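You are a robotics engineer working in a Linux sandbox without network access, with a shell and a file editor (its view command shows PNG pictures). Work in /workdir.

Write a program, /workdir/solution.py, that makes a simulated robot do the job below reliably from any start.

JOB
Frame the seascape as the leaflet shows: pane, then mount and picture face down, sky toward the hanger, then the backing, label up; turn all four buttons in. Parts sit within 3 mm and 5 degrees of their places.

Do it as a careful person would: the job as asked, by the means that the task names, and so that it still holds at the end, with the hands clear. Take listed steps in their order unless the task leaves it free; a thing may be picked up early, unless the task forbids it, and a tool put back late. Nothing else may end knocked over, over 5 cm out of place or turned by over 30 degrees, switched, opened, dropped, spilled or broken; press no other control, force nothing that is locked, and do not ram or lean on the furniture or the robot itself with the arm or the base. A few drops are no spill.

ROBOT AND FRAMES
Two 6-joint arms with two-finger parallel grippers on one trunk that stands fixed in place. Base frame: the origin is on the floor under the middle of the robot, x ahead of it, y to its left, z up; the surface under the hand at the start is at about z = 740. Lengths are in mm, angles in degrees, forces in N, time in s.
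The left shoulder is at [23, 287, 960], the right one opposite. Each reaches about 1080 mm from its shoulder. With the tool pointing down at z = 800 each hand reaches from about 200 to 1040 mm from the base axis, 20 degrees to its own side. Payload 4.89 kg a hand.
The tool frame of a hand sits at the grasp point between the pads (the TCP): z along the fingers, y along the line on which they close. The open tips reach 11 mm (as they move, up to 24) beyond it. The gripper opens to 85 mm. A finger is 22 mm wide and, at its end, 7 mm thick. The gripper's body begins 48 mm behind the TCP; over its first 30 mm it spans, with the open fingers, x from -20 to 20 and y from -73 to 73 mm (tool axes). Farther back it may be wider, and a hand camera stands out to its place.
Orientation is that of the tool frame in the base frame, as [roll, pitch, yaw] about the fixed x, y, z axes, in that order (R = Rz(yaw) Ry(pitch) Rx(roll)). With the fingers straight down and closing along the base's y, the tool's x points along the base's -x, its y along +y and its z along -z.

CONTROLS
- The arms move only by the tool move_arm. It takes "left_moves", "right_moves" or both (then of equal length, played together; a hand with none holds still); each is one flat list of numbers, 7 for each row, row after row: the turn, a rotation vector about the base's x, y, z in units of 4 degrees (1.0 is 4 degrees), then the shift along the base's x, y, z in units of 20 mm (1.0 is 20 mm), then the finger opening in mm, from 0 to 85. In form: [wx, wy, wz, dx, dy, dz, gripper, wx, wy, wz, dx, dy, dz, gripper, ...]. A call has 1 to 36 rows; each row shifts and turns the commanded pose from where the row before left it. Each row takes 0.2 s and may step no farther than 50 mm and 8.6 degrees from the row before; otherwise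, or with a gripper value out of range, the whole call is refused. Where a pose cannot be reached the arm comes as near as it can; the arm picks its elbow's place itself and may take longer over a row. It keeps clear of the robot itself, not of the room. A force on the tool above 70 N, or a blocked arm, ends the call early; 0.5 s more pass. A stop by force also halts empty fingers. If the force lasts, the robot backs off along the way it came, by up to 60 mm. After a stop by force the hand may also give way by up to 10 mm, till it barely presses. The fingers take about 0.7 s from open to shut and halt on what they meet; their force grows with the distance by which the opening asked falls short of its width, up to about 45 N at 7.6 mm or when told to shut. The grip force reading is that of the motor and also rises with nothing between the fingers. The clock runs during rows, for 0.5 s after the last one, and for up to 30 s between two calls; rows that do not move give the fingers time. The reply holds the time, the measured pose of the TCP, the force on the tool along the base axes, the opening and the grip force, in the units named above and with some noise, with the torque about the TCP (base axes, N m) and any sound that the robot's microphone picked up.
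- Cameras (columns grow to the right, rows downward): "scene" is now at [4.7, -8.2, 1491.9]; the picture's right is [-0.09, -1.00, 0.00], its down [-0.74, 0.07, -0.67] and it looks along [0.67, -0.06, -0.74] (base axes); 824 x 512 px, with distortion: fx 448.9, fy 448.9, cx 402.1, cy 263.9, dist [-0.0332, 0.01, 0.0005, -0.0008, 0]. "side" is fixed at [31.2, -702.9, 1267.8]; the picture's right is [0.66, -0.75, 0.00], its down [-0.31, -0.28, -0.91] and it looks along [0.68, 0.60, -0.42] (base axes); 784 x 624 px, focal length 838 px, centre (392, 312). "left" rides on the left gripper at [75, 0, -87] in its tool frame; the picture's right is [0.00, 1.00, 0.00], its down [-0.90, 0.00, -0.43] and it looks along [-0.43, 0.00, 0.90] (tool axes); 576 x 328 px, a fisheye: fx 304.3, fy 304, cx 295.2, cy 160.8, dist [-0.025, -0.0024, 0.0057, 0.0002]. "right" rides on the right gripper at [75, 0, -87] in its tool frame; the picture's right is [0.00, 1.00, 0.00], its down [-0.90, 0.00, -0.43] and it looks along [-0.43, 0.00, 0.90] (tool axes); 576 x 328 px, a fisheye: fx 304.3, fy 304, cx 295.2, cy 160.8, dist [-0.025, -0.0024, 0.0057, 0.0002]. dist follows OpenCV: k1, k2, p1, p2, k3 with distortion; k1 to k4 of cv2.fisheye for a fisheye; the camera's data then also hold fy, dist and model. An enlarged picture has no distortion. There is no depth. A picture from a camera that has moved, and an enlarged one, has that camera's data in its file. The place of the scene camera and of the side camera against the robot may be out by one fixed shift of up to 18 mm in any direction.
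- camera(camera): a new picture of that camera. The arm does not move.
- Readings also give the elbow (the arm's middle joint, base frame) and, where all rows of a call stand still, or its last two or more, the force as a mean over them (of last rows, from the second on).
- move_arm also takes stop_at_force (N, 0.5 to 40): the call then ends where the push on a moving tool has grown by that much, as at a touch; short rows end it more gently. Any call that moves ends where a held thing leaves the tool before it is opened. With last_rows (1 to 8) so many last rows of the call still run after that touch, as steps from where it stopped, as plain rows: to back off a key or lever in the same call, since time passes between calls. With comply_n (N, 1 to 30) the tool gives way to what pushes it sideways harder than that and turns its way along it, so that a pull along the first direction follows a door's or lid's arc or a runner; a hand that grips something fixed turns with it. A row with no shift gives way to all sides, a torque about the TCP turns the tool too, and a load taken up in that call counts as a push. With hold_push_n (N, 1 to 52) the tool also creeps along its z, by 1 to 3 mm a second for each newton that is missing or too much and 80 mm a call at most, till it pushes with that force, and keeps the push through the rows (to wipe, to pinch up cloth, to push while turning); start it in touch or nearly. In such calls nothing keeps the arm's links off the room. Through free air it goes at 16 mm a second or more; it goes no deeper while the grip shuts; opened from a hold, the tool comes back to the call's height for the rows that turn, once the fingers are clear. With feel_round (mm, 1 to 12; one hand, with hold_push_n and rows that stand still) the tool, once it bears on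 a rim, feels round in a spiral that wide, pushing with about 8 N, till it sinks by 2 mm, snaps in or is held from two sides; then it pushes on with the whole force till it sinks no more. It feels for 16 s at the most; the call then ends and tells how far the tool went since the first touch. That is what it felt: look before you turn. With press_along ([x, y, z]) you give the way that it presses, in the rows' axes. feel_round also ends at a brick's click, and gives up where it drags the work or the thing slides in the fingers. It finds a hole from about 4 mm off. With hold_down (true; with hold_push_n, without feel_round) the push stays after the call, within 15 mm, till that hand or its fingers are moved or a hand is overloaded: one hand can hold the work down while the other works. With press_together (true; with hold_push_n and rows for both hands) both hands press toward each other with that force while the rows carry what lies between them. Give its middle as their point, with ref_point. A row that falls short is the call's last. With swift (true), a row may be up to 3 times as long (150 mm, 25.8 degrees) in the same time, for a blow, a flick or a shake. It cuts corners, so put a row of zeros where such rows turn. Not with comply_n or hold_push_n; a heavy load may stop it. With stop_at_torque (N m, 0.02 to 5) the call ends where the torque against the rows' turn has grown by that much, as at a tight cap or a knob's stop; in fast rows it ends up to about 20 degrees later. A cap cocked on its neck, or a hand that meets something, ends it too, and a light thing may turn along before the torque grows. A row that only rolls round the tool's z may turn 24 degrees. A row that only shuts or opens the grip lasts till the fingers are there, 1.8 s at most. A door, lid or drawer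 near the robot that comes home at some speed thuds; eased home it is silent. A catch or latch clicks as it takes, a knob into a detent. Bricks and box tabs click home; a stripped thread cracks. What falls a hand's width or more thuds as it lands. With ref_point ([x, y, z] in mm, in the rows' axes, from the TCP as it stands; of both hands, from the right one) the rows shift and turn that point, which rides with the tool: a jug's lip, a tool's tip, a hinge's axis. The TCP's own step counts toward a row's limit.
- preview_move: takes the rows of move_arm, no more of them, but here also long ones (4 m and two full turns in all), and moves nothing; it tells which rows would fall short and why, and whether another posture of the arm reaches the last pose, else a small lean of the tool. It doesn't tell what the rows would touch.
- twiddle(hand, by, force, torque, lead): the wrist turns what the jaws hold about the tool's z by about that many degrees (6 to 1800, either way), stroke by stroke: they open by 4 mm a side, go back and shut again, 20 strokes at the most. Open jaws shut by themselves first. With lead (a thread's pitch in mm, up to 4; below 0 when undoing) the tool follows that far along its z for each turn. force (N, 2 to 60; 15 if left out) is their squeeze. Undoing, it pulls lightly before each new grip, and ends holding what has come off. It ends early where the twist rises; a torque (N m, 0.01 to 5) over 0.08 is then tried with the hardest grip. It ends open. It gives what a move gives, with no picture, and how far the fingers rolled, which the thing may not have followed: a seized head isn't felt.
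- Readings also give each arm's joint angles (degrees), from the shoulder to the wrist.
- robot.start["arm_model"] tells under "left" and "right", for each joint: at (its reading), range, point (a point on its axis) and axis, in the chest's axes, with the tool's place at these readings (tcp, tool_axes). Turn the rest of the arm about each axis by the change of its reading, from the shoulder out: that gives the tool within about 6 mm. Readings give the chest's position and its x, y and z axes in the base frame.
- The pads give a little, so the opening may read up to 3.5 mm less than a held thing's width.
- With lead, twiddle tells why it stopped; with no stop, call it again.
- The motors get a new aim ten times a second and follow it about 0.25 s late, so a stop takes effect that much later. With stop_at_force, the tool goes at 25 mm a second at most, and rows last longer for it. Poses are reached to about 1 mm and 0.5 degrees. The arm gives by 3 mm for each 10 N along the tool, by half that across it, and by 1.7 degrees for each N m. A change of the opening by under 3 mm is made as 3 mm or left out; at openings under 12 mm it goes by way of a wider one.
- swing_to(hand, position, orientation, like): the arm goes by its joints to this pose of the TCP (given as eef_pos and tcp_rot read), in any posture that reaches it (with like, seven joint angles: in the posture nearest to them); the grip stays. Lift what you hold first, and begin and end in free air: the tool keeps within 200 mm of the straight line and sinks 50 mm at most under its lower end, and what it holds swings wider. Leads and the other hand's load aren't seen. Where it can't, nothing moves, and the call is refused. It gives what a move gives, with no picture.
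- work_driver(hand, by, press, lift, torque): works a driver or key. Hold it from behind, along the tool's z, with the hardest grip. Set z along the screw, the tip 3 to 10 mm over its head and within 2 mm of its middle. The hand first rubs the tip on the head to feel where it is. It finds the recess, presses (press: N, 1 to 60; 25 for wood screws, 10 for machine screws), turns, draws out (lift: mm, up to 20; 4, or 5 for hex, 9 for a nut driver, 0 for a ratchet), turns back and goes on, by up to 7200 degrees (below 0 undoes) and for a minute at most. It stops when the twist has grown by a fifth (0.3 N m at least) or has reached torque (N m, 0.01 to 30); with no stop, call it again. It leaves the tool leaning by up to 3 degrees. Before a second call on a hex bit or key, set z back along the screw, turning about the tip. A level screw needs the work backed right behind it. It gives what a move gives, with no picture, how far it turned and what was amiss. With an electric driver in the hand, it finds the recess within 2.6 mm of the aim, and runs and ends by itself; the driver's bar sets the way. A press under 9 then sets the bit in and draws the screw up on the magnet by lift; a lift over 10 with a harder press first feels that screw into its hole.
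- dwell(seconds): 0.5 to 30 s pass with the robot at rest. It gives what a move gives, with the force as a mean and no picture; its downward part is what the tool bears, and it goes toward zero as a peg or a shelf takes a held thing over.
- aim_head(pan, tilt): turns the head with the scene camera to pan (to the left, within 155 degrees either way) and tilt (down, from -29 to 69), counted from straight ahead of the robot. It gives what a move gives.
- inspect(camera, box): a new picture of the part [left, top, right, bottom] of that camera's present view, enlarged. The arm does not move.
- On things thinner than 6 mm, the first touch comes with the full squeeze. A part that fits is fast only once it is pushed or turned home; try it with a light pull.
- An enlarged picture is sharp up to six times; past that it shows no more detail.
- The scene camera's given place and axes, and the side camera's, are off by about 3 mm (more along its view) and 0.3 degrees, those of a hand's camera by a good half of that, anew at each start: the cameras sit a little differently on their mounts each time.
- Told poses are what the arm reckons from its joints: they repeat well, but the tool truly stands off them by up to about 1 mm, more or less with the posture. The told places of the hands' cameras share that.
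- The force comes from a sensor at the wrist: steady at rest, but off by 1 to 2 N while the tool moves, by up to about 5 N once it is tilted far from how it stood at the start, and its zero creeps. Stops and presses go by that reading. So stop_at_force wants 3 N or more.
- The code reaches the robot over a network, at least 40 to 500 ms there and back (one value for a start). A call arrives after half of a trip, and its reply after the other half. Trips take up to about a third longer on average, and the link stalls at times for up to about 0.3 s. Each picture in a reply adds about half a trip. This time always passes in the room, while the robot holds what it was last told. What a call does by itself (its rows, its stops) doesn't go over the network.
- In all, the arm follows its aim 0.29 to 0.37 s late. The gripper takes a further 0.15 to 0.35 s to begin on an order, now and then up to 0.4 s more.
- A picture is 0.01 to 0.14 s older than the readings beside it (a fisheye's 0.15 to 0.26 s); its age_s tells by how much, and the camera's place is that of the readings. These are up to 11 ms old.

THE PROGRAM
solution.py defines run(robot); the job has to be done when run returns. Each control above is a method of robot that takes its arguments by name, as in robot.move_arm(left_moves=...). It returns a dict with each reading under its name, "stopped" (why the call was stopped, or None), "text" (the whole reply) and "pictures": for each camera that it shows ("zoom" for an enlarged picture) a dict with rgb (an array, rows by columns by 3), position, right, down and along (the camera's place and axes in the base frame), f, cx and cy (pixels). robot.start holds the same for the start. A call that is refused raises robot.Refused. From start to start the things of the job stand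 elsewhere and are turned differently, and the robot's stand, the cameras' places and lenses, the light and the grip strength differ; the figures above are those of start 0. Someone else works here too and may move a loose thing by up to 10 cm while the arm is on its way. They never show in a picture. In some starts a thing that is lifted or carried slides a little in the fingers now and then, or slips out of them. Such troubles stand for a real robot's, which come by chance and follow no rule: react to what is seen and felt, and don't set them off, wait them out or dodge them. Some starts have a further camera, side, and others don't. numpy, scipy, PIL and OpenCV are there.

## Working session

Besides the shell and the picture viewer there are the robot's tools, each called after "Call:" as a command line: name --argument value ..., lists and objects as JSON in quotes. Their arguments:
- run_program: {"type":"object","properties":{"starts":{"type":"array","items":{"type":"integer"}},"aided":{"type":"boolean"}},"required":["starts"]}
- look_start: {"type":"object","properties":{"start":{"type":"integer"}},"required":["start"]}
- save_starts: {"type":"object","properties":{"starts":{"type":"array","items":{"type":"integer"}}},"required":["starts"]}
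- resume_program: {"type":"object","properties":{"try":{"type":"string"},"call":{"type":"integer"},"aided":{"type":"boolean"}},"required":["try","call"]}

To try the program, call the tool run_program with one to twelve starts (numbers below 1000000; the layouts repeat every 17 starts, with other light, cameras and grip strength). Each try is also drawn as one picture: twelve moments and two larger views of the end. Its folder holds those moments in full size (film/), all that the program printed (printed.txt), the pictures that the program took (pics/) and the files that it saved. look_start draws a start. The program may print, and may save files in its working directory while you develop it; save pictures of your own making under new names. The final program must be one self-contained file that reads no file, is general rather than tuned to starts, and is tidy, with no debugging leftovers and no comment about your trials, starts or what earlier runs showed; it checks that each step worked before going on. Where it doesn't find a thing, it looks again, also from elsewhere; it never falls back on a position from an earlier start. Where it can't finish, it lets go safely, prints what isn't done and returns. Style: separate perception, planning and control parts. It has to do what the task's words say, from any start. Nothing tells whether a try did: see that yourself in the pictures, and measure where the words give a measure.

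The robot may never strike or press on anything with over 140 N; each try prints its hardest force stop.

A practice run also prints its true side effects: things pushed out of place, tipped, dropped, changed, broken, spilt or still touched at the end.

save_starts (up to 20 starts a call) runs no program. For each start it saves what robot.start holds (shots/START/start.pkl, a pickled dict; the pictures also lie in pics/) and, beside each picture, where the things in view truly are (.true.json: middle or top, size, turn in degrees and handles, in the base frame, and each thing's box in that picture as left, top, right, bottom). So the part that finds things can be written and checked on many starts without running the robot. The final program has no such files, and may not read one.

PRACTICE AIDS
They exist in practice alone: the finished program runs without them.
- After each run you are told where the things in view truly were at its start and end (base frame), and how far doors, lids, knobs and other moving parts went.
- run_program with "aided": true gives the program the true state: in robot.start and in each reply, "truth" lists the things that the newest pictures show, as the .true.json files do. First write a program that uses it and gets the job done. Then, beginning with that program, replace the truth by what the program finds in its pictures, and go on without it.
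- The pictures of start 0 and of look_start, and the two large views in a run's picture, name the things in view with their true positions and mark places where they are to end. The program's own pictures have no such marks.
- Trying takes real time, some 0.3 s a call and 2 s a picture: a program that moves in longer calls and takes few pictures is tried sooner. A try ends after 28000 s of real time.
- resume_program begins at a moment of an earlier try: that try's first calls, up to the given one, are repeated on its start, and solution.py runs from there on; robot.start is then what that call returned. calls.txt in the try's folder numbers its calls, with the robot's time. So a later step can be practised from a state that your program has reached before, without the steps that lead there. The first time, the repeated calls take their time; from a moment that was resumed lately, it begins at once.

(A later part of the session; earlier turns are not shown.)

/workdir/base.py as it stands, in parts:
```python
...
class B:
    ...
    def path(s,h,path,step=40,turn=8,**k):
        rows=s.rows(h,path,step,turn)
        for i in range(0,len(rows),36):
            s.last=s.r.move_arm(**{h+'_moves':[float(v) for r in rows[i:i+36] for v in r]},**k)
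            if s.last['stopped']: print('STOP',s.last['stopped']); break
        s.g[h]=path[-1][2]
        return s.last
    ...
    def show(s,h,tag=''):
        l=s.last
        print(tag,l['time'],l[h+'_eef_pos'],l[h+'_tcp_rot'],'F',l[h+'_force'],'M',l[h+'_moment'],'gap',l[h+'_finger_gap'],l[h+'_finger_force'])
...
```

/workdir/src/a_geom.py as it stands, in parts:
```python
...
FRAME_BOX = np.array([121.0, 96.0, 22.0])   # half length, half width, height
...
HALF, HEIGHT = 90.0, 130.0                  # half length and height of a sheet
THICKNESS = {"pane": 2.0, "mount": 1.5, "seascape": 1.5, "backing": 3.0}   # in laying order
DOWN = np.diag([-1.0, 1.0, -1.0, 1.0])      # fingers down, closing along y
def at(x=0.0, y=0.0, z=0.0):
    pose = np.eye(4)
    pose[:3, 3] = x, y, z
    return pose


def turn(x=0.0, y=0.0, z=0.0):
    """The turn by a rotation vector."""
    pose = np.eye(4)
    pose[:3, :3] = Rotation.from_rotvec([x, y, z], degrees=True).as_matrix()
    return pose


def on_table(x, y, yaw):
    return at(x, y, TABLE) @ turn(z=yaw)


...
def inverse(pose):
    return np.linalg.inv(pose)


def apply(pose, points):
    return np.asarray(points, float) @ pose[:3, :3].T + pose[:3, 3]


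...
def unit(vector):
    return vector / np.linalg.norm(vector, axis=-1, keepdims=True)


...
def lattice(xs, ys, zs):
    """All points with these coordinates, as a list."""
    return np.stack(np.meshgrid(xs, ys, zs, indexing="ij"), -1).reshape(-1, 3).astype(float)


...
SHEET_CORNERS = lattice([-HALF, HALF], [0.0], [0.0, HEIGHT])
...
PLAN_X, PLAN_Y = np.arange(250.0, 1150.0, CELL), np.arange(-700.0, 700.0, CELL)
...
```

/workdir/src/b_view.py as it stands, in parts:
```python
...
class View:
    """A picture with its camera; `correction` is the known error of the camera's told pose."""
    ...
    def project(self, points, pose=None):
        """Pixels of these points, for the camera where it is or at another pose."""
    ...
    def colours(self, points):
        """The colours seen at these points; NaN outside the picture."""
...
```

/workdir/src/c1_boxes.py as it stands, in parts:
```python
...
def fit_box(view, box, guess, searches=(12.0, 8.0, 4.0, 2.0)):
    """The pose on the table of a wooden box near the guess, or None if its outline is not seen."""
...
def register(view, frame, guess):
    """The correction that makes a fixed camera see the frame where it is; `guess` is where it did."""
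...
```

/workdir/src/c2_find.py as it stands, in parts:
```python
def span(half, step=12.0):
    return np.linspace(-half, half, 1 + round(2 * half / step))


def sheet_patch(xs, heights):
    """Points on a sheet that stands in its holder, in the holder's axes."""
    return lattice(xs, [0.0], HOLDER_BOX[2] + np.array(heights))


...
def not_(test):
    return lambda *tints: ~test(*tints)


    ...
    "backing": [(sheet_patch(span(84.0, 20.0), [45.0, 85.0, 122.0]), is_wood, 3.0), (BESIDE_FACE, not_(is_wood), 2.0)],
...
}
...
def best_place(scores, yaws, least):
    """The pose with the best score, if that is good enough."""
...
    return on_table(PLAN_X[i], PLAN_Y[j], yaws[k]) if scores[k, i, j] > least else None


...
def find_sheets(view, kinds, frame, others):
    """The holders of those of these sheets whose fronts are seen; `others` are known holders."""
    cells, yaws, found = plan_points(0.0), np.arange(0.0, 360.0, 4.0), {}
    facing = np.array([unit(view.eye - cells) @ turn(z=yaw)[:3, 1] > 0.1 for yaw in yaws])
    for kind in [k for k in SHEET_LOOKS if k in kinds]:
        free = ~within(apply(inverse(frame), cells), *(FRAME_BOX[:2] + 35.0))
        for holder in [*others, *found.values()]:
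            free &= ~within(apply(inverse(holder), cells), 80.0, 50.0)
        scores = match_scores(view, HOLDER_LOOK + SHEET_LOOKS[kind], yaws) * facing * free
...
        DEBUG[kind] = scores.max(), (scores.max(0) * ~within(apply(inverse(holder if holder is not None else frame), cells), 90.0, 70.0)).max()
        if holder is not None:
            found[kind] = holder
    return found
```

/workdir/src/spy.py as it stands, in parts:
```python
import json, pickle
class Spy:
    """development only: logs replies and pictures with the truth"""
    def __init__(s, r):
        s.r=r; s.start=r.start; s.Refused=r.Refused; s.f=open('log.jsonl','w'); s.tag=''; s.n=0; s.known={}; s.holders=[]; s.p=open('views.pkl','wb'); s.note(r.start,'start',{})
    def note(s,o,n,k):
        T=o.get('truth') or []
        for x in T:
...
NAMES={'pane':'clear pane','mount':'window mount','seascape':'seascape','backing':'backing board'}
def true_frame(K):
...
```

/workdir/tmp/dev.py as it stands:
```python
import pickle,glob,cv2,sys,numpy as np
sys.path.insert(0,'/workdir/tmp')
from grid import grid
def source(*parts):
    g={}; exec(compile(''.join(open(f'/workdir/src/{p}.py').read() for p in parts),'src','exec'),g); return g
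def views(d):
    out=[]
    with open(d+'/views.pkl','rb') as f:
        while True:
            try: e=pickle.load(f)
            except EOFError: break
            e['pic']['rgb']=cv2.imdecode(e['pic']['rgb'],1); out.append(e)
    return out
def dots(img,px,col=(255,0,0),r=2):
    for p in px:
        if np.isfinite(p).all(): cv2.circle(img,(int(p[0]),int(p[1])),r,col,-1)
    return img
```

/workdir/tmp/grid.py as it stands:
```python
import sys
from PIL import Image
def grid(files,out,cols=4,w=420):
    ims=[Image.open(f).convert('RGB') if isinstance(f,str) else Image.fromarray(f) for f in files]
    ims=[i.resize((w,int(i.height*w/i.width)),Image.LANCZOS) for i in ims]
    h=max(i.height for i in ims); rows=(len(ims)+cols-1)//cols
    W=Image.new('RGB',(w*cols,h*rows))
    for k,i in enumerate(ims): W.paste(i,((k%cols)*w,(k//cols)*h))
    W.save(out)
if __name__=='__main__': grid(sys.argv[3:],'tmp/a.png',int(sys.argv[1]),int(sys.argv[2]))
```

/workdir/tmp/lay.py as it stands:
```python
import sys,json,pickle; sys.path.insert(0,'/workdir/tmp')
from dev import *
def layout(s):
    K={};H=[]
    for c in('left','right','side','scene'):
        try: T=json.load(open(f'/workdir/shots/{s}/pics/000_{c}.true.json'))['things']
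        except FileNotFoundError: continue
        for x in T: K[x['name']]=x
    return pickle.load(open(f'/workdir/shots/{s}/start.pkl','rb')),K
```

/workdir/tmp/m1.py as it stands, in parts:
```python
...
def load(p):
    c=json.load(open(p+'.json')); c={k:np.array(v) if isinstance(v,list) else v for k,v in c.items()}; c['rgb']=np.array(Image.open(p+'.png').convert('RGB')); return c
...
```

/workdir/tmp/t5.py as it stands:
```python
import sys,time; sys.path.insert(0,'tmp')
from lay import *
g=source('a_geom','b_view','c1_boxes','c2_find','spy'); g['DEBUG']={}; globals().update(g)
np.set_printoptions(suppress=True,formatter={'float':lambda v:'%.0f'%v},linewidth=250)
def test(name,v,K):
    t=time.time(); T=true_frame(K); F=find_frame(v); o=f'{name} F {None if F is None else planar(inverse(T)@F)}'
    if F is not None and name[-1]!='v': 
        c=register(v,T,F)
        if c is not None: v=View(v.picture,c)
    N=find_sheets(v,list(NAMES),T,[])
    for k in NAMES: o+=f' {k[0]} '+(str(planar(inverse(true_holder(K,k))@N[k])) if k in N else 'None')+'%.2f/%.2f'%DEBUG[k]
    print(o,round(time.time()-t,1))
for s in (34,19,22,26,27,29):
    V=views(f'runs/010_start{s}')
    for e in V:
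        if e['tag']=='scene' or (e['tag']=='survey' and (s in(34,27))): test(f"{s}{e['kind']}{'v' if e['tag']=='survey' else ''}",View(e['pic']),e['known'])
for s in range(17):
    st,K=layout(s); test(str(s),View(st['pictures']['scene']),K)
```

```bash
cd /workdir; python3 - <<'E'
s=open('src/c2_find.py').read()
s=s.replace('''"pane": [(sheet_patch(span(84.0), [45.0, 65.0]), not_(is_wood), 1.0)],''','''"pane": [(sheet_patch(span(84.0), [38.0, 55.0]), is_table, 1.0)],''')
s=s.replace('''    k, i, j = np.unravel_index(scores.argmax(), scores.shape)
    return on_table(PLAN_X[i], PLAN_Y[j], yaws[k]) if scores[k, i, j] > least else None
''','''    even = ndimage.uniform_filter(scores, 3, mode="wrap")
    k, i, j = np.unravel_index((scores + even).argmax(), scores.shape)
    return on_table(PLAN_X[i], PLAN_Y[j], yaws[k]) if scores[k, i, j] > least else None
''')
s=s.replace("*(FRAME_BOX[:2] + 20.0))","*(FRAME_BOX[:2] + 35.0))").replace("holder = best_place(scores, yaws, 0.6)","holder = best_place(scores, yaws, 0.72)")
open('src/c2_find.py','w').write(s)
E
cat > src/c3_held.py <<'E'
def face_on(eye, sheet):
    """How squarely a sheet's face is seen from this place: 0 edge on, 1 head on."""
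    return abs(unit(apply(inverse(sheet @ at(z=HEIGHT / 2)), eye))[1])


def fit_sheet(view, sheet, thickness):
    """The pose of a sheet that may have slid or turned in its plane, and how well its edges show."""
    step, pivot = 0.5, sheet @ at(z=HEIGHT / 2)
    xs, zs = np.arange(-135.0, 135.1, step), np.arange(-150.0, 100.1, step)
    rgb = view.colours(apply(pivot, lattice(xs, [0.0], zs))).reshape(len(xs), len(zs), 3)
    image = np.log(rgb + 10.0).astype(np.float32)
    ray = np.abs(apply(inverse(pivot), view.eye))
    half_x, half_z = np.round((np.array([HALF, HEIGHT / 2]) + ray[[0, 2]] / ray[1] * thickness / 2) / step).astype(int)
    i0, j0 = np.searchsorted(xs, 0.0), np.searchsorted(zs, 0.0)
    di, dj = np.arange(-60, 61)[:, None], np.arange(-140, 31)
    i, j = i0 + di, j0 + dj

    def edge_sums(turned, axis):
        """Running sums of the evidence for edges that run along this axis."""
        size = (1, 21) if axis == 0 else (21, 1)
        slope = ndimage.gaussian_filter1d(cv2.blur(np.nan_to_num(turned, nan=4.5), size), 1.2, 1 - axis, order=1)
        strength = np.linalg.norm(slope, axis=-1)
        return np.cumsum(strength / (strength + 0.02), axis)

    def best_at(angle):
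        matrix = cv2.getRotationMatrix2D((float(j0), float(i0)), angle, 1.0)
        turned = cv2.warpAffine(image, matrix, image.shape[1::-1], borderMode=cv2.BORDER_REPLICATE)
        level, upright = edge_sums(turned, 0), edge_sums(turned, 1)
        score = (sum(level[i + half_x, j + s] - level[i - half_x, j + s] for s in (-half_z, half_z)) / half_x
                 + sum(upright[i + s, j + half_z] - upright[i + s, j - half_z] for s in (-half_x, half_x)) / half_z) / 8
        score -= 0.0005 * np.abs(di) + 0.002 * abs(angle)
        a, b = np.unravel_index(score.argmax(), score.shape)
        return score[a, b], angle, di[a, 0] * step, dj[b] * step

    coarse = max(best_at(angle) for angle in np.arange(-20.0, 20.1, 1.0))
    score, angle, x, z = max(best_at(coarse[1] + more) for more in (-0.5, -0.25, 0.0, 0.25, 0.5))
    return pivot @ turn(y=angle) @ at(x, 0.0, z - HEIGHT / 2), score


E
cat > tmp/t7.py <<'E'
import sys,time; sys.path.insert(0,'tmp')
from lay import *
g=source('a_geom','b_view','c1_boxes','c2_find','c3_held','spy'); globals().update(g)
np.set_printoptions(suppress=True,precision=1,linewidth=250)
def tool(r,h):
    p=at(*r[h+'_eef_pos']); p[:3,:3]=Rotation.from_euler('xyz',r[h+'_tcp_rot'],degrees=True).as_matrix(); return p
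ims=[]
for s in (34,19,22,26,27,29):
    V=views(f'runs/010_start{s}')
    e=[e for e in V if e['tag']=='scene_frame'][0]; T=true_frame(e['known']); v=View(e['pic']); c=register(v,T,fit_box(v,FRAME_BOX,T,(25,12,5,2)))
    for e in V:
        if e['tag'][:4] in('held','over'):
            k=e['tag'][5:]; h='left' if k=='mount' else 'right'; D=28 if k=='mount' else 36
            S=tool(e['r'],h)@inverse(at(z=130-D)@DOWN); v=View(e['pic'],c); t=time.time()
            P,sc=fit_sheet(v,S@at(z=65)@turn(y=3)@at(z=-65)@at(4,0,6),THICKNESS[k]); tr=apply(inverse(S),e['known'][NAMES[k]]['centre'])-[0,0,65]; M=inverse(S)@P
            print(s,e['tag'],'face %.2f'%face_on(v.eye,S),'true',tr,'fit',apply(M,[0,0,65])-[0,0,65],'ang %.2f'%np.degrees(np.arctan2(M[0,2],M[0,0])),'score %.2f'%sc,round(time.time()-t,1))
            im=e['pic']['rgb'].copy(); ims.append(dots(im,v.project(apply(P,SHEET_CORNERS)),r=5))
grid(ims,'tmp/a.png',6,300)
E
python3 tmp/t7.py; python3 tmp/t5.py | head -16
```

```text
34scene F [4 4 0] p [-1 1 1]1.00/0.86 m [2 -2 -1]1.00/0.74 s [1 -1 -2]0.99/0.62 b [2 4 1]0.95/0.75 2.9
34zoom F [5 4 0] p [-1 1 1]1.00/0.77 m [2 -2 -1]1.00/0.75 s [1 -1 2]1.00/0.63 b [-2 3 1]0.94/0.74 2.6
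34leftv F [-1 -1 0] p [109 -208 -95]0.84/0.80 m [-2 -3 -1]0.98/0.70 s None0.44/0.44 b [3 -0 1]1.00/0.84 3.0
34rightv F [1 -2 0] p [0 -3 1]0.80/0.73 m [-218 -455 -9]0.77/0.72 s [1 -1 2]1.00/0.62 b [-250 191 -175]0.80/0.76 2.7
19scene F [-1 -1 -1] p [-4 2 -3]0.99/0.77 m [4 -4 1]1.00/0.74 s [-4 -1 2]0.99/0.81 b [5 -4 0]1.00/0.86 2.6
19zoom F [-1 -2 -0] p [-4 2 -3]1.00/0.76 m [4 -4 1]1.00/0.72 s [-4 3 2]0.99/0.60 b [2 -5 0]1.00/0.77 2.7
22scene F [-12 10 0] p [-4 2 -2]1.00/0.79 m [-1 2 1]1.00/0.77 s [0 -2 2]1.00/0.74 b [2 4 -3]0.99/0.77 2.8
22zoom F [-12 10 0] p [0 2 2]1.00/0.80 m [-1 2 1]1.00/0.73 s [0 -2 2]1.00/0.62 b [-2 4 -3]0.99/0.76 2.6
26scene F [-0 -2 0] p [-8 1 4]0.98/0.81 m [8 1 -1]1.00/0.77 s [-8 -3 1]0.76/0.59 b [4 4 -0]0.91/0.77 2.5
26zoom F [-1 -1 0] p [-3 0 4]0.98/0.78 m [4 1 -1]1.00/0.73 s [-8 -3 1]0.78/0.61 b [6 0 -0]0.93/0.77 2.7
27scene F [1 8 0] p [-2 -0 -0]1.00/0.75 m [1 -3 -1]1.00/0.73 s [0 -3 1]0.97/0.78 b [1 -2 -3]0.93/0.75 3.0
27zoom F [0 8 -0] p [-2 -0 -0]1.00/0.76 m [1 -3 -1]1.00/0.75 s [-5 -1 1]0.98/0.65 b [1 -2 1]0.94/0.78 2.4
27leftv F [-4 3 0] p [552 -32 76]0.79/0.79 m None0.70/0.70 s None0.62/0.62 b [1 2 1]0.95/0.76 2.5
27rightv F [1 0 0] p [51 -3 100]0.82/0.77 m [-468 -303 -41]0.75/0.70 s [0 -3 1]1.00/0.88 b [-825 359 173]0.79/0.79 2.7
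29scene F [4 -7 -0] p [-8 3 -3]1.00/0.83 m [3 -3 -2]1.00/0.75 s [-3 -3 -1]0.92/0.66 b [3 -3 -2]0.94/0.78 2.4
29zoom F [3 -7 -0] p [-4 1 -3]1.00/0.75 m [3 -3 -2]1.00/0.70 s [1 -1 -1]0.92/0.67 b [3 -3 -2]0.94/0.81 2.7Traceback (most recent call last):
  File "/workdir/tmp/t7.py", line 14, in <module>
    S=tool(e['r'],h)@inverse(at(z=130-D)@DOWN); v=View(e['pic'],c); t=time.time()
      ~~~~^^^^^^^^^^
  File "/workdir/tmp/t7.py", line 6, in tool
    p=at(*r[h+'_eef_pos']); p[:3,:3]=Rotation.from_euler('xyz',r[h+'_tcp_rot'],degrees=True).as_matrix(); return p
          ~^^^^^^^^^^^^^^
KeyError: 'left_eef_pos'
```

View /workdir/tmp/a.png

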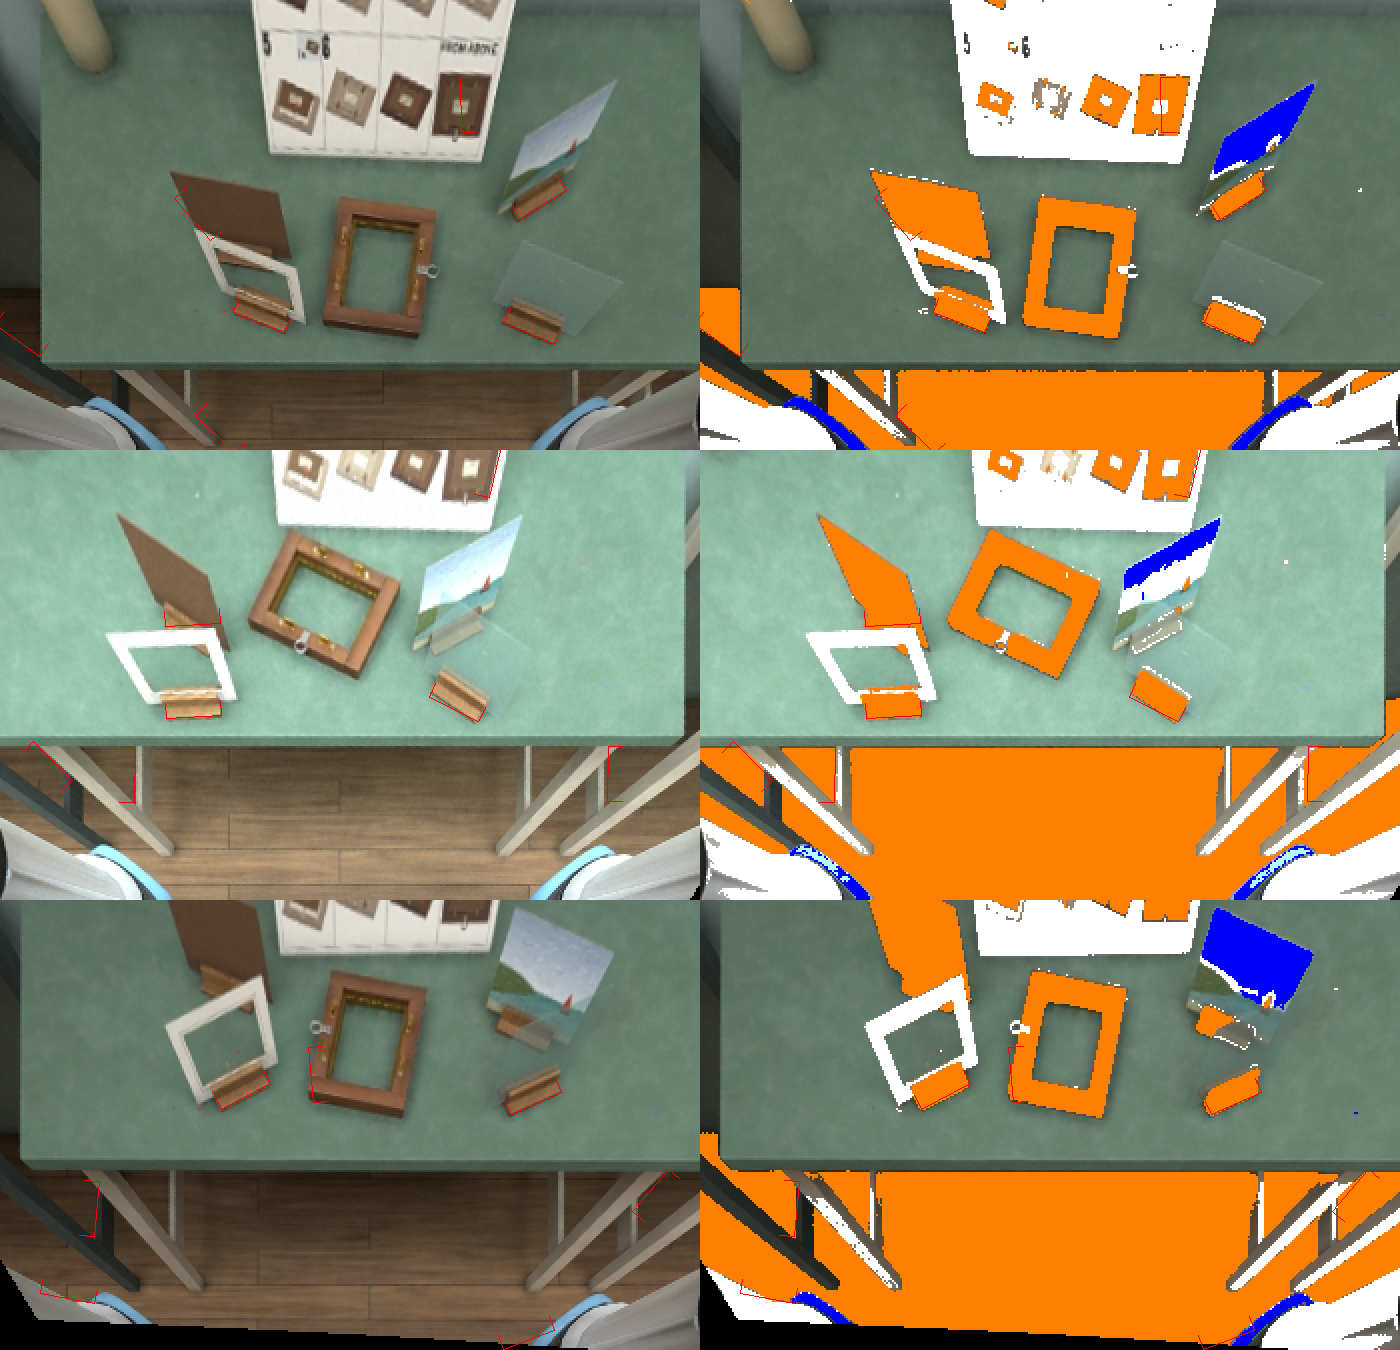

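```bash
cd /workdir; python3 - <<'E'
s=open('tmp/dev.py').read()
s=s.replace("    return out\n","""    import json
    rd={};R={}
    for l in open(d+'/log.jsonl'):
        x=json.loads(l); rd={**rd,**x['r']}; R[x['n']]=rd
    for e in out: e['r']=R[e['n']]
    return out
""",1)
open('tmp/dev.py','w').write(s)
E
python3 tmp/t7.py
```

```text
34 held_mount face 0.50 true [-0.3  0.1  0.7] fit [-0.7 -0.  -0.2] ang -0.00 score 0.89 1.6
34 held_mount face 0.66 true [-0.1 -0.6  0.7] fit [0.3 0.  0.3] ang -0.00 score 0.89 1.5
34 over_mount face 0.30 true [-0.7 -0.6  0.4] fit [-23.3  -0.    2.3] ang 1.00 score 0.65 1.5
34 held_pane face 0.68 true [0.5 0.8 0. ] fit [1.3 0.  0.8] ang 0.25 score 0.71 1.4
34 held_pane face 0.65 true [-0.2  1.   0.7] fit [ 1.3 -0.   1.8] ang 0.25 score 0.79 1.8
34 over_pane face 0.30 true [-0.5 -1.3  0.2] fit [-2.7 -0.   3.8] ang 0.25 score 0.66 2.2
19 held_mount face 0.61 true [  0.4   0.2 -37.5] fit [  1.5  -0.  -35.2] ang -0.25 score 0.76 1.8
19 held_mount face 0.74 true [  4.3   0.2 -37.3] fit [  4.   -0.  -37.4] ang -4.25 score 0.90 1.9
19 over_mount face 0.72 true [  4.5   0.1 -36.8] fit [  5.4   0.  -37.2] ang -3.50 score 0.78 1.6
19 held_pane face 0.12 true [0.2 0.4 0.5] fit [ 21.   -0.  -28.6] ang -0.25 score 0.54 1.6
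19 held_pane face 0.46 true [ 0.9 -0.1 -0.4] fit [ 3.3 -0.  -0.7] ang 0.50 score 0.59 1.6
19 over_pane face 0.72 true [ 0.6 -0.  -0.4] fit [-0.2 -0.  -0.2] ang -0.25 score 0.64 1.6
22 held_mount face 0.71 true [-0.3 -0.1 -0.5] fit [-1.6  0.  -4.3] ang -0.50 score 0.89 1.6
22 held_mount face 0.80 true [-0.5 -0.4  0.4] fit [-0.6  0.  -0.3] ang -0.50 score 0.89 1.7
22 over_mount face 0.42 true [-0.6 -0.3 -0.5] fit [-0.2 -0.  -1.2] ang 0.25 score 0.74 1.8
22 held_pane face 0.74 true [-0.2 -0.9  0.6] fit [ 0.8 -0.  -0.2] ang 0.25 score 0.78 1.6
22 held_pane face 0.78 true [0.1 0.5 0.6] fit [-0.2  0.  -0.2] ang -0.00 score 0.78 1.6
22 over_pane face 0.33 true [ 0.1 -0.2  0.7] fit [-0.2  0.  -0.2] ang 0.25 score 0.57 1.7
26 held_mount face 0.69 true [ 0. -0.  1.] fit [ 2.3 -0.  -0.2] ang 0.50 score 0.90 1.6
26 held_mount face 0.79 true [ 0.3 -0.1  0.2] fit [ 0.8 -0.   0.8] ang 0.25 score 0.84 1.6
26 over_mount face 0.79 true [-0.  -0.3  0.5] fit [ 0.7 -0.   1.3] ang 0.75 score 0.82 1.8
26 held_pane face 0.71 true [-0.7  0.5 -0.2] fit [-1.2 -0.   0.3] ang 0.25 score 0.74 1.5
26 held_pane face 0.63 true [-1.   0.7 -2.4] fit [-0.2  0.  -2.2] ang 0.25 score 0.76 1.7
26 over_pane face 0.79 true [-1.1  0.1 -1.4] fit [-0.2  0.  -1.7] ang 0.25 score 0.78 1.8
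27 held_mount face 0.67 true [ 0.8 -0.1  0.8] fit [1.8 0.  1.3] ang 0.00 score 0.90 1.6
27 held_mount face 0.73 true [ 0.3 -0.   0.2] fit [0.3 0.  0.3] ang -0.25 score 0.90 2.0
27 over_mount face 0.32 true [0.1 0.1 0.4] fit [ 2.8 -0.  -0.7] ang 0.25 score 0.75 1.6
27 held_pane face 0.69 true [-0.4  0.2  0.9] fit [-1.7 -0.  -0.2] ang 0.25 score 0.76 1.6
27 held_pane face 0.70 true [-1.   1.3  0.5] fit [-0.7 -0.  -0.2] ang 0.00 score 0.78 1.7
27 over_pane face 0.32 true [-1.2 -0.5  0.7] fit [-1.2  0.   0.8] ang 0.50 score 0.63 1.6
29 held_mount face 0.76 true [-0.  -0.7 -0.3] fit [1.8 0.  2.8] ang 0.50 score 0.91 1.6
29 held_mount face 0.68 true [-0.8 -1.9  0.3] fit [-0.7  0.   1.3] ang 0.25 score 0.86 1.6
29 over_mount face 0.71 true [ 0.3 -0.8 -0. ] fit [0.3 0.  0.8] ang 0.50 score 0.87 1.5
29 held_pane face 0.51 true [-0.9 -0.2  1.7] fit [-3.1 -0.  -0.3] ang -0.50 score 0.62 1.7
29 held_pane face 0.70 true [ -6.2   1.4 -46.3] fit [ -7.2  -0.  -47.6] ang 0.50 score 0.68 1.5
29 over_pane face 0.28 true [ -5.5  -0.4 -46.6] fit [ -5.9   0.  -47.7] ang 0.25 score 0.45 1.6
```

View /workdir/tmp/a.png

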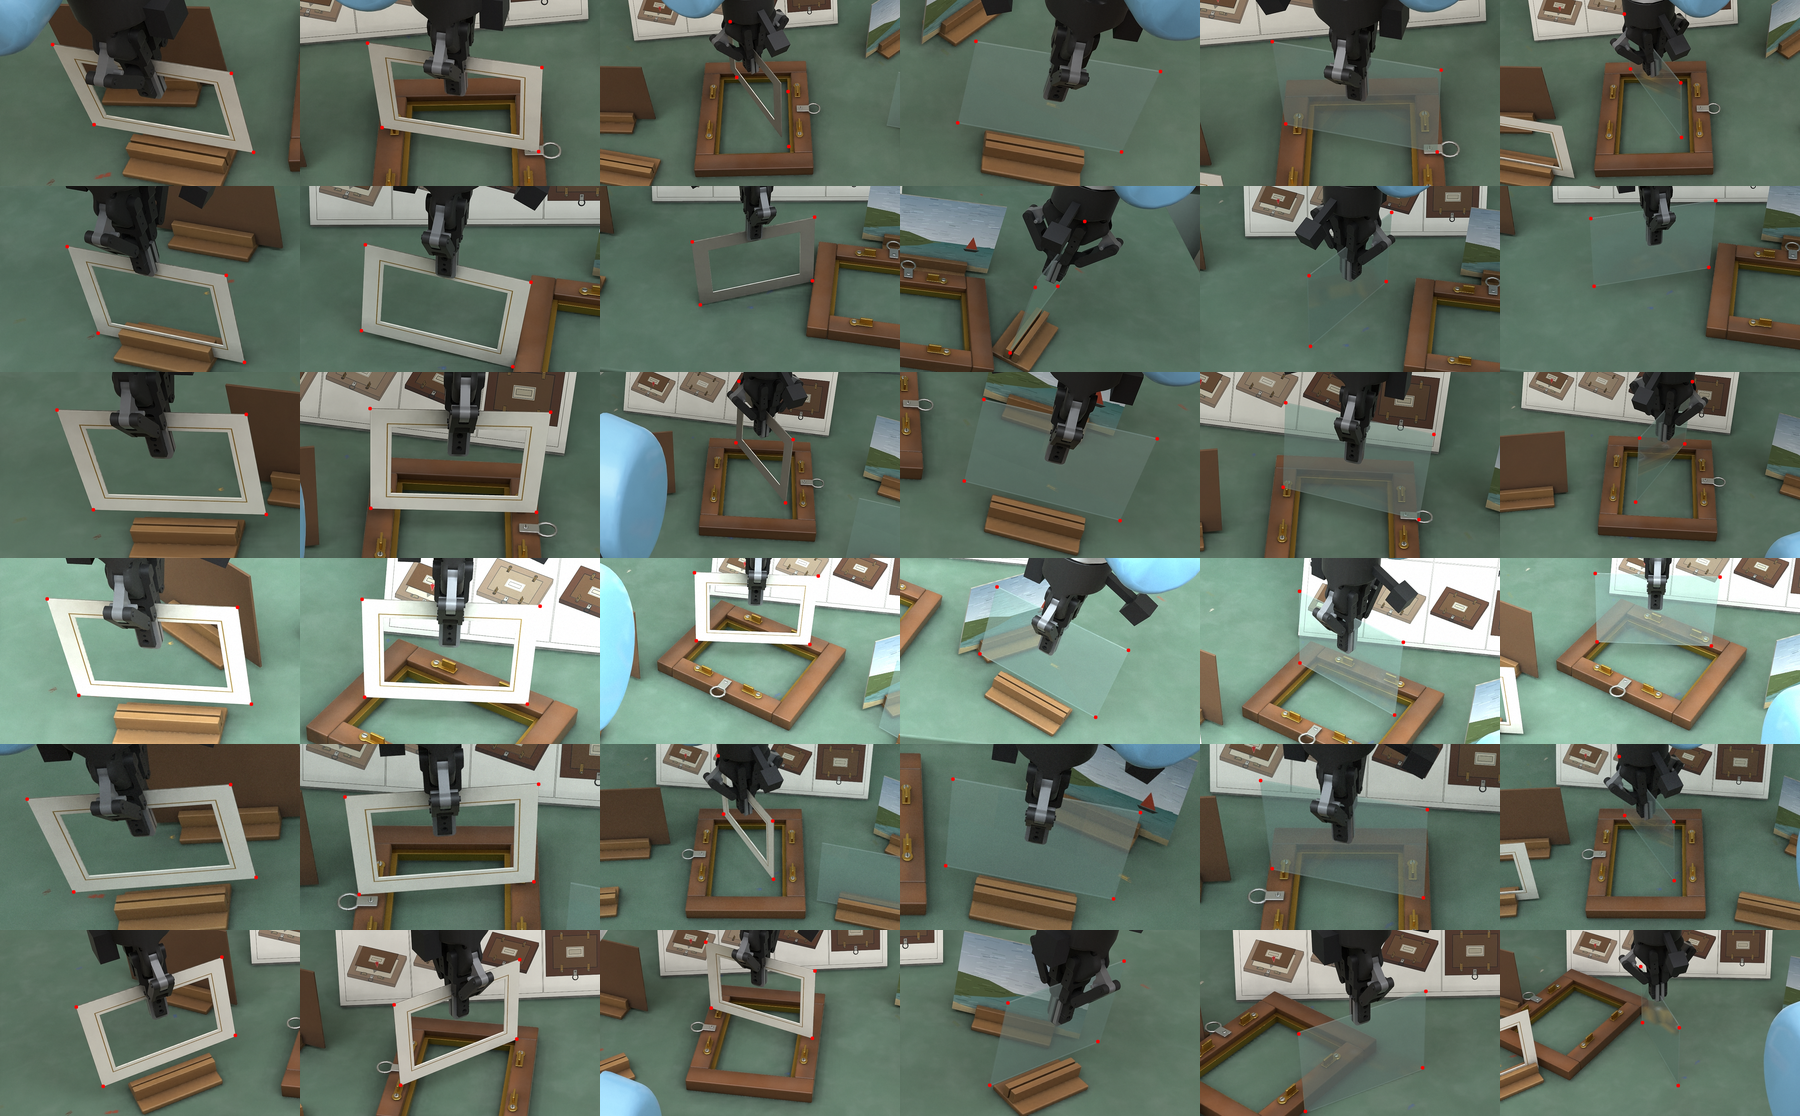

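```bash
cd /workdir; grep -n "def \|hold_push\|ref_point" exp.py | head -30; sed -n '/def button/,/^def /p' exp.py | head -30; grep -n "grip(h,16)\|,16)" exp*.py | head; cat runs/006_start0/printed.txt 2>/dev/null | head -20; python3 - <<'E'
import json
T=json.load(open('/workdir/shots/0/pics/000_scene.true.json'))['things']
print([x for x in T if 'button' in x['name']][0])
E
```

```text
3:def ext(g): return np.interp(g,[0,20,40,60,85],[24.2,24.5,22.8,19.1,11.3])
4:def heading(R): return np.degrees(np.arctan2(-R[1,0],-R[0,0]))
5:def turn_path(p0,h0,p1,h1,g):
8:def wrap(a): return (a+180)%360-180
11:    def __init__(s,r): s.r=r; s.start=r.start; s.Refused=r.Refused; s.f=open('log.jsonl','w'); s.tag=''; s.note(r.start,'start')
12:    def note(s,o,n):
19:    def __getattr__(s,n):
20:        def f(**k):
23:def frame_truth():
34:def place(b,h,name,t,floor,phi):
36:    def tag(x): b.r.tag=h+'|'+name+'|'+x
56:    def hold(du,dz,y=0):
65:    def lad(a,d):
76:def run(robot):
exp.py:64:    tag('open'); b.grip(h,16); b.go(h,wall+u*t-n*t/2-zt*120,R,step=5); b.grip(h,85)
STOP stopped in row 9 (right hand): the force on the tool changed by as much as was asked; the commanded pose now lies on the row's line, as far along as the tool got
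touch 0 207.6 [614.9, -52.5, 785.2] [-180.0, 0.0, 171.9] F [-0.2, 0.1, 1.0] M [-0.03, 0.02, 0.02] gap 0.0 34.6
STOP stopped in row 8 (right hand): the force on the tool changed by as much as was asked; the commanded pose now lies on the row's line, as far along as the tool got
touch 20 214.0 [615.0, -52.0, 785.5] [-180.0, 0.0, 171.9] F [0.1, 0.0, 0.3] M [0.0, 0.0, 0.01] gap 20.0 0.1
STOP stopped in row 8 (right hand): the force on the tool changed by as much as was asked; the commanded pose now lies on the row's line, as far along as the tool got
touch 40 220.3 [614.5, -52.1, 783.8] [180.0, 0.0, 172.4] F [0.5, 0.1, 0.5] M [-0.01, 0.08, 0.03] gap 40.0 0.0
STOP stopped in row 9 (right hand): the force on the tool changed by as much as was asked; the commanded pose now lies on the row's line, as far along as the tool got
touch 60 226.7 [614.4, -52.1, 780.1] [180.0, 0.0, 171.9] F [-0.2, 0.1, 0.5] M [-0.01, -0.05, 0.01] gap 60.0 0.4
STOP stopped in row 9 (right hand): the force on the tool changed by as much as was asked; the commanded pose now lies on the row's line, as far along as the tool got
touch 85 233.2 [614.6, -52.3, 772.3] [180.0, 0.0, 171.9] F [-0.1, 0.1, 0.9] M [-0.02, -0.02, 0.03] gap 84.8 0.3
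grip 240.0 [568.4, -122.2, 792.2] [180.0, -0.2, 171.9] F [-0.9, -0.2, 0.0] M [-0.03, -0.23, 0.0] gap 3.2 40.9
turn 242.9 [566.1, -113.9, 792.2] [-179.9, 0.0, -158.0] F [-0.8, -2.0, 0.1] M [0.14, -0.11, -0.1] gap 3.2 40.8
turn 245.8 [560.3, -105.9, 792.2] [180.0, 0.1, -128.3] F [-0.9, -0.8, 2.5] M [0.26, -0.04, -0.18] gap 3.2 40.5
turn 248.7 [551.9, -102.5, 792.2] [-179.9, 0.1, -98.0] F [-0.5, 0.1, 2.1] M [0.05, 0.05, -0.17] gap 3.2 40.5
grip 258.4 [640.6, -133.0, 792.0] [-179.9, 0.2, 172.5] F [-0.8, -0.4, 0.0] M [0.02, -0.17, 0.15] gap 3.2 40.8
turn 261.3 [644.0, -124.3, 792.0] [-179.8, 0.0, 142.2] F [0.0, -0.5, -0.1] M [0.1, 0.0, 0.13] gap 3.2 41.0
turn 264.1 [651.7, -119.0, 792.1] [179.8, -0.2, 111.9] F [-1.0, -0.2, -0.3] M [0.13, -0.08, 0.14] gap 3.2 40.3
turn 267.1 [660.3, -117.3, 792.0] [179.8, -0.1, 82.0] F [0.2, -0.5, -0.2] M [0.08, 0.01, 0.18] gap 3.2 40.4
grip 277.1 [662.2, 18.2, 792.1] [-179.7, 0.1, 171.8] F [-0.2, -0.5, -0.1] M [0.07, -0.04, 0.03] gap 0.0 37.0
turn 280.0 [662.6, 8.7, 791.9] [179.7, 0.2, -158.0] F [0.1, -0.1, -0.5] M [0.0, 0.0, 0.01] gap 0.0 36.1
{'name': 'far left turn button', 'centre': [582.0, 24.0, 766.0], 'handles': [[588.0, 23.0, 770.0]], 'moves': 'turns', 'axis': [0.0, 0.0, -1.0], 'pivot': [570.0, 26.0, 762.0], 'now': 0.0, 'shut_open': [0.0, 90.0], 'box': [353, 287, 361, 302]}
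```

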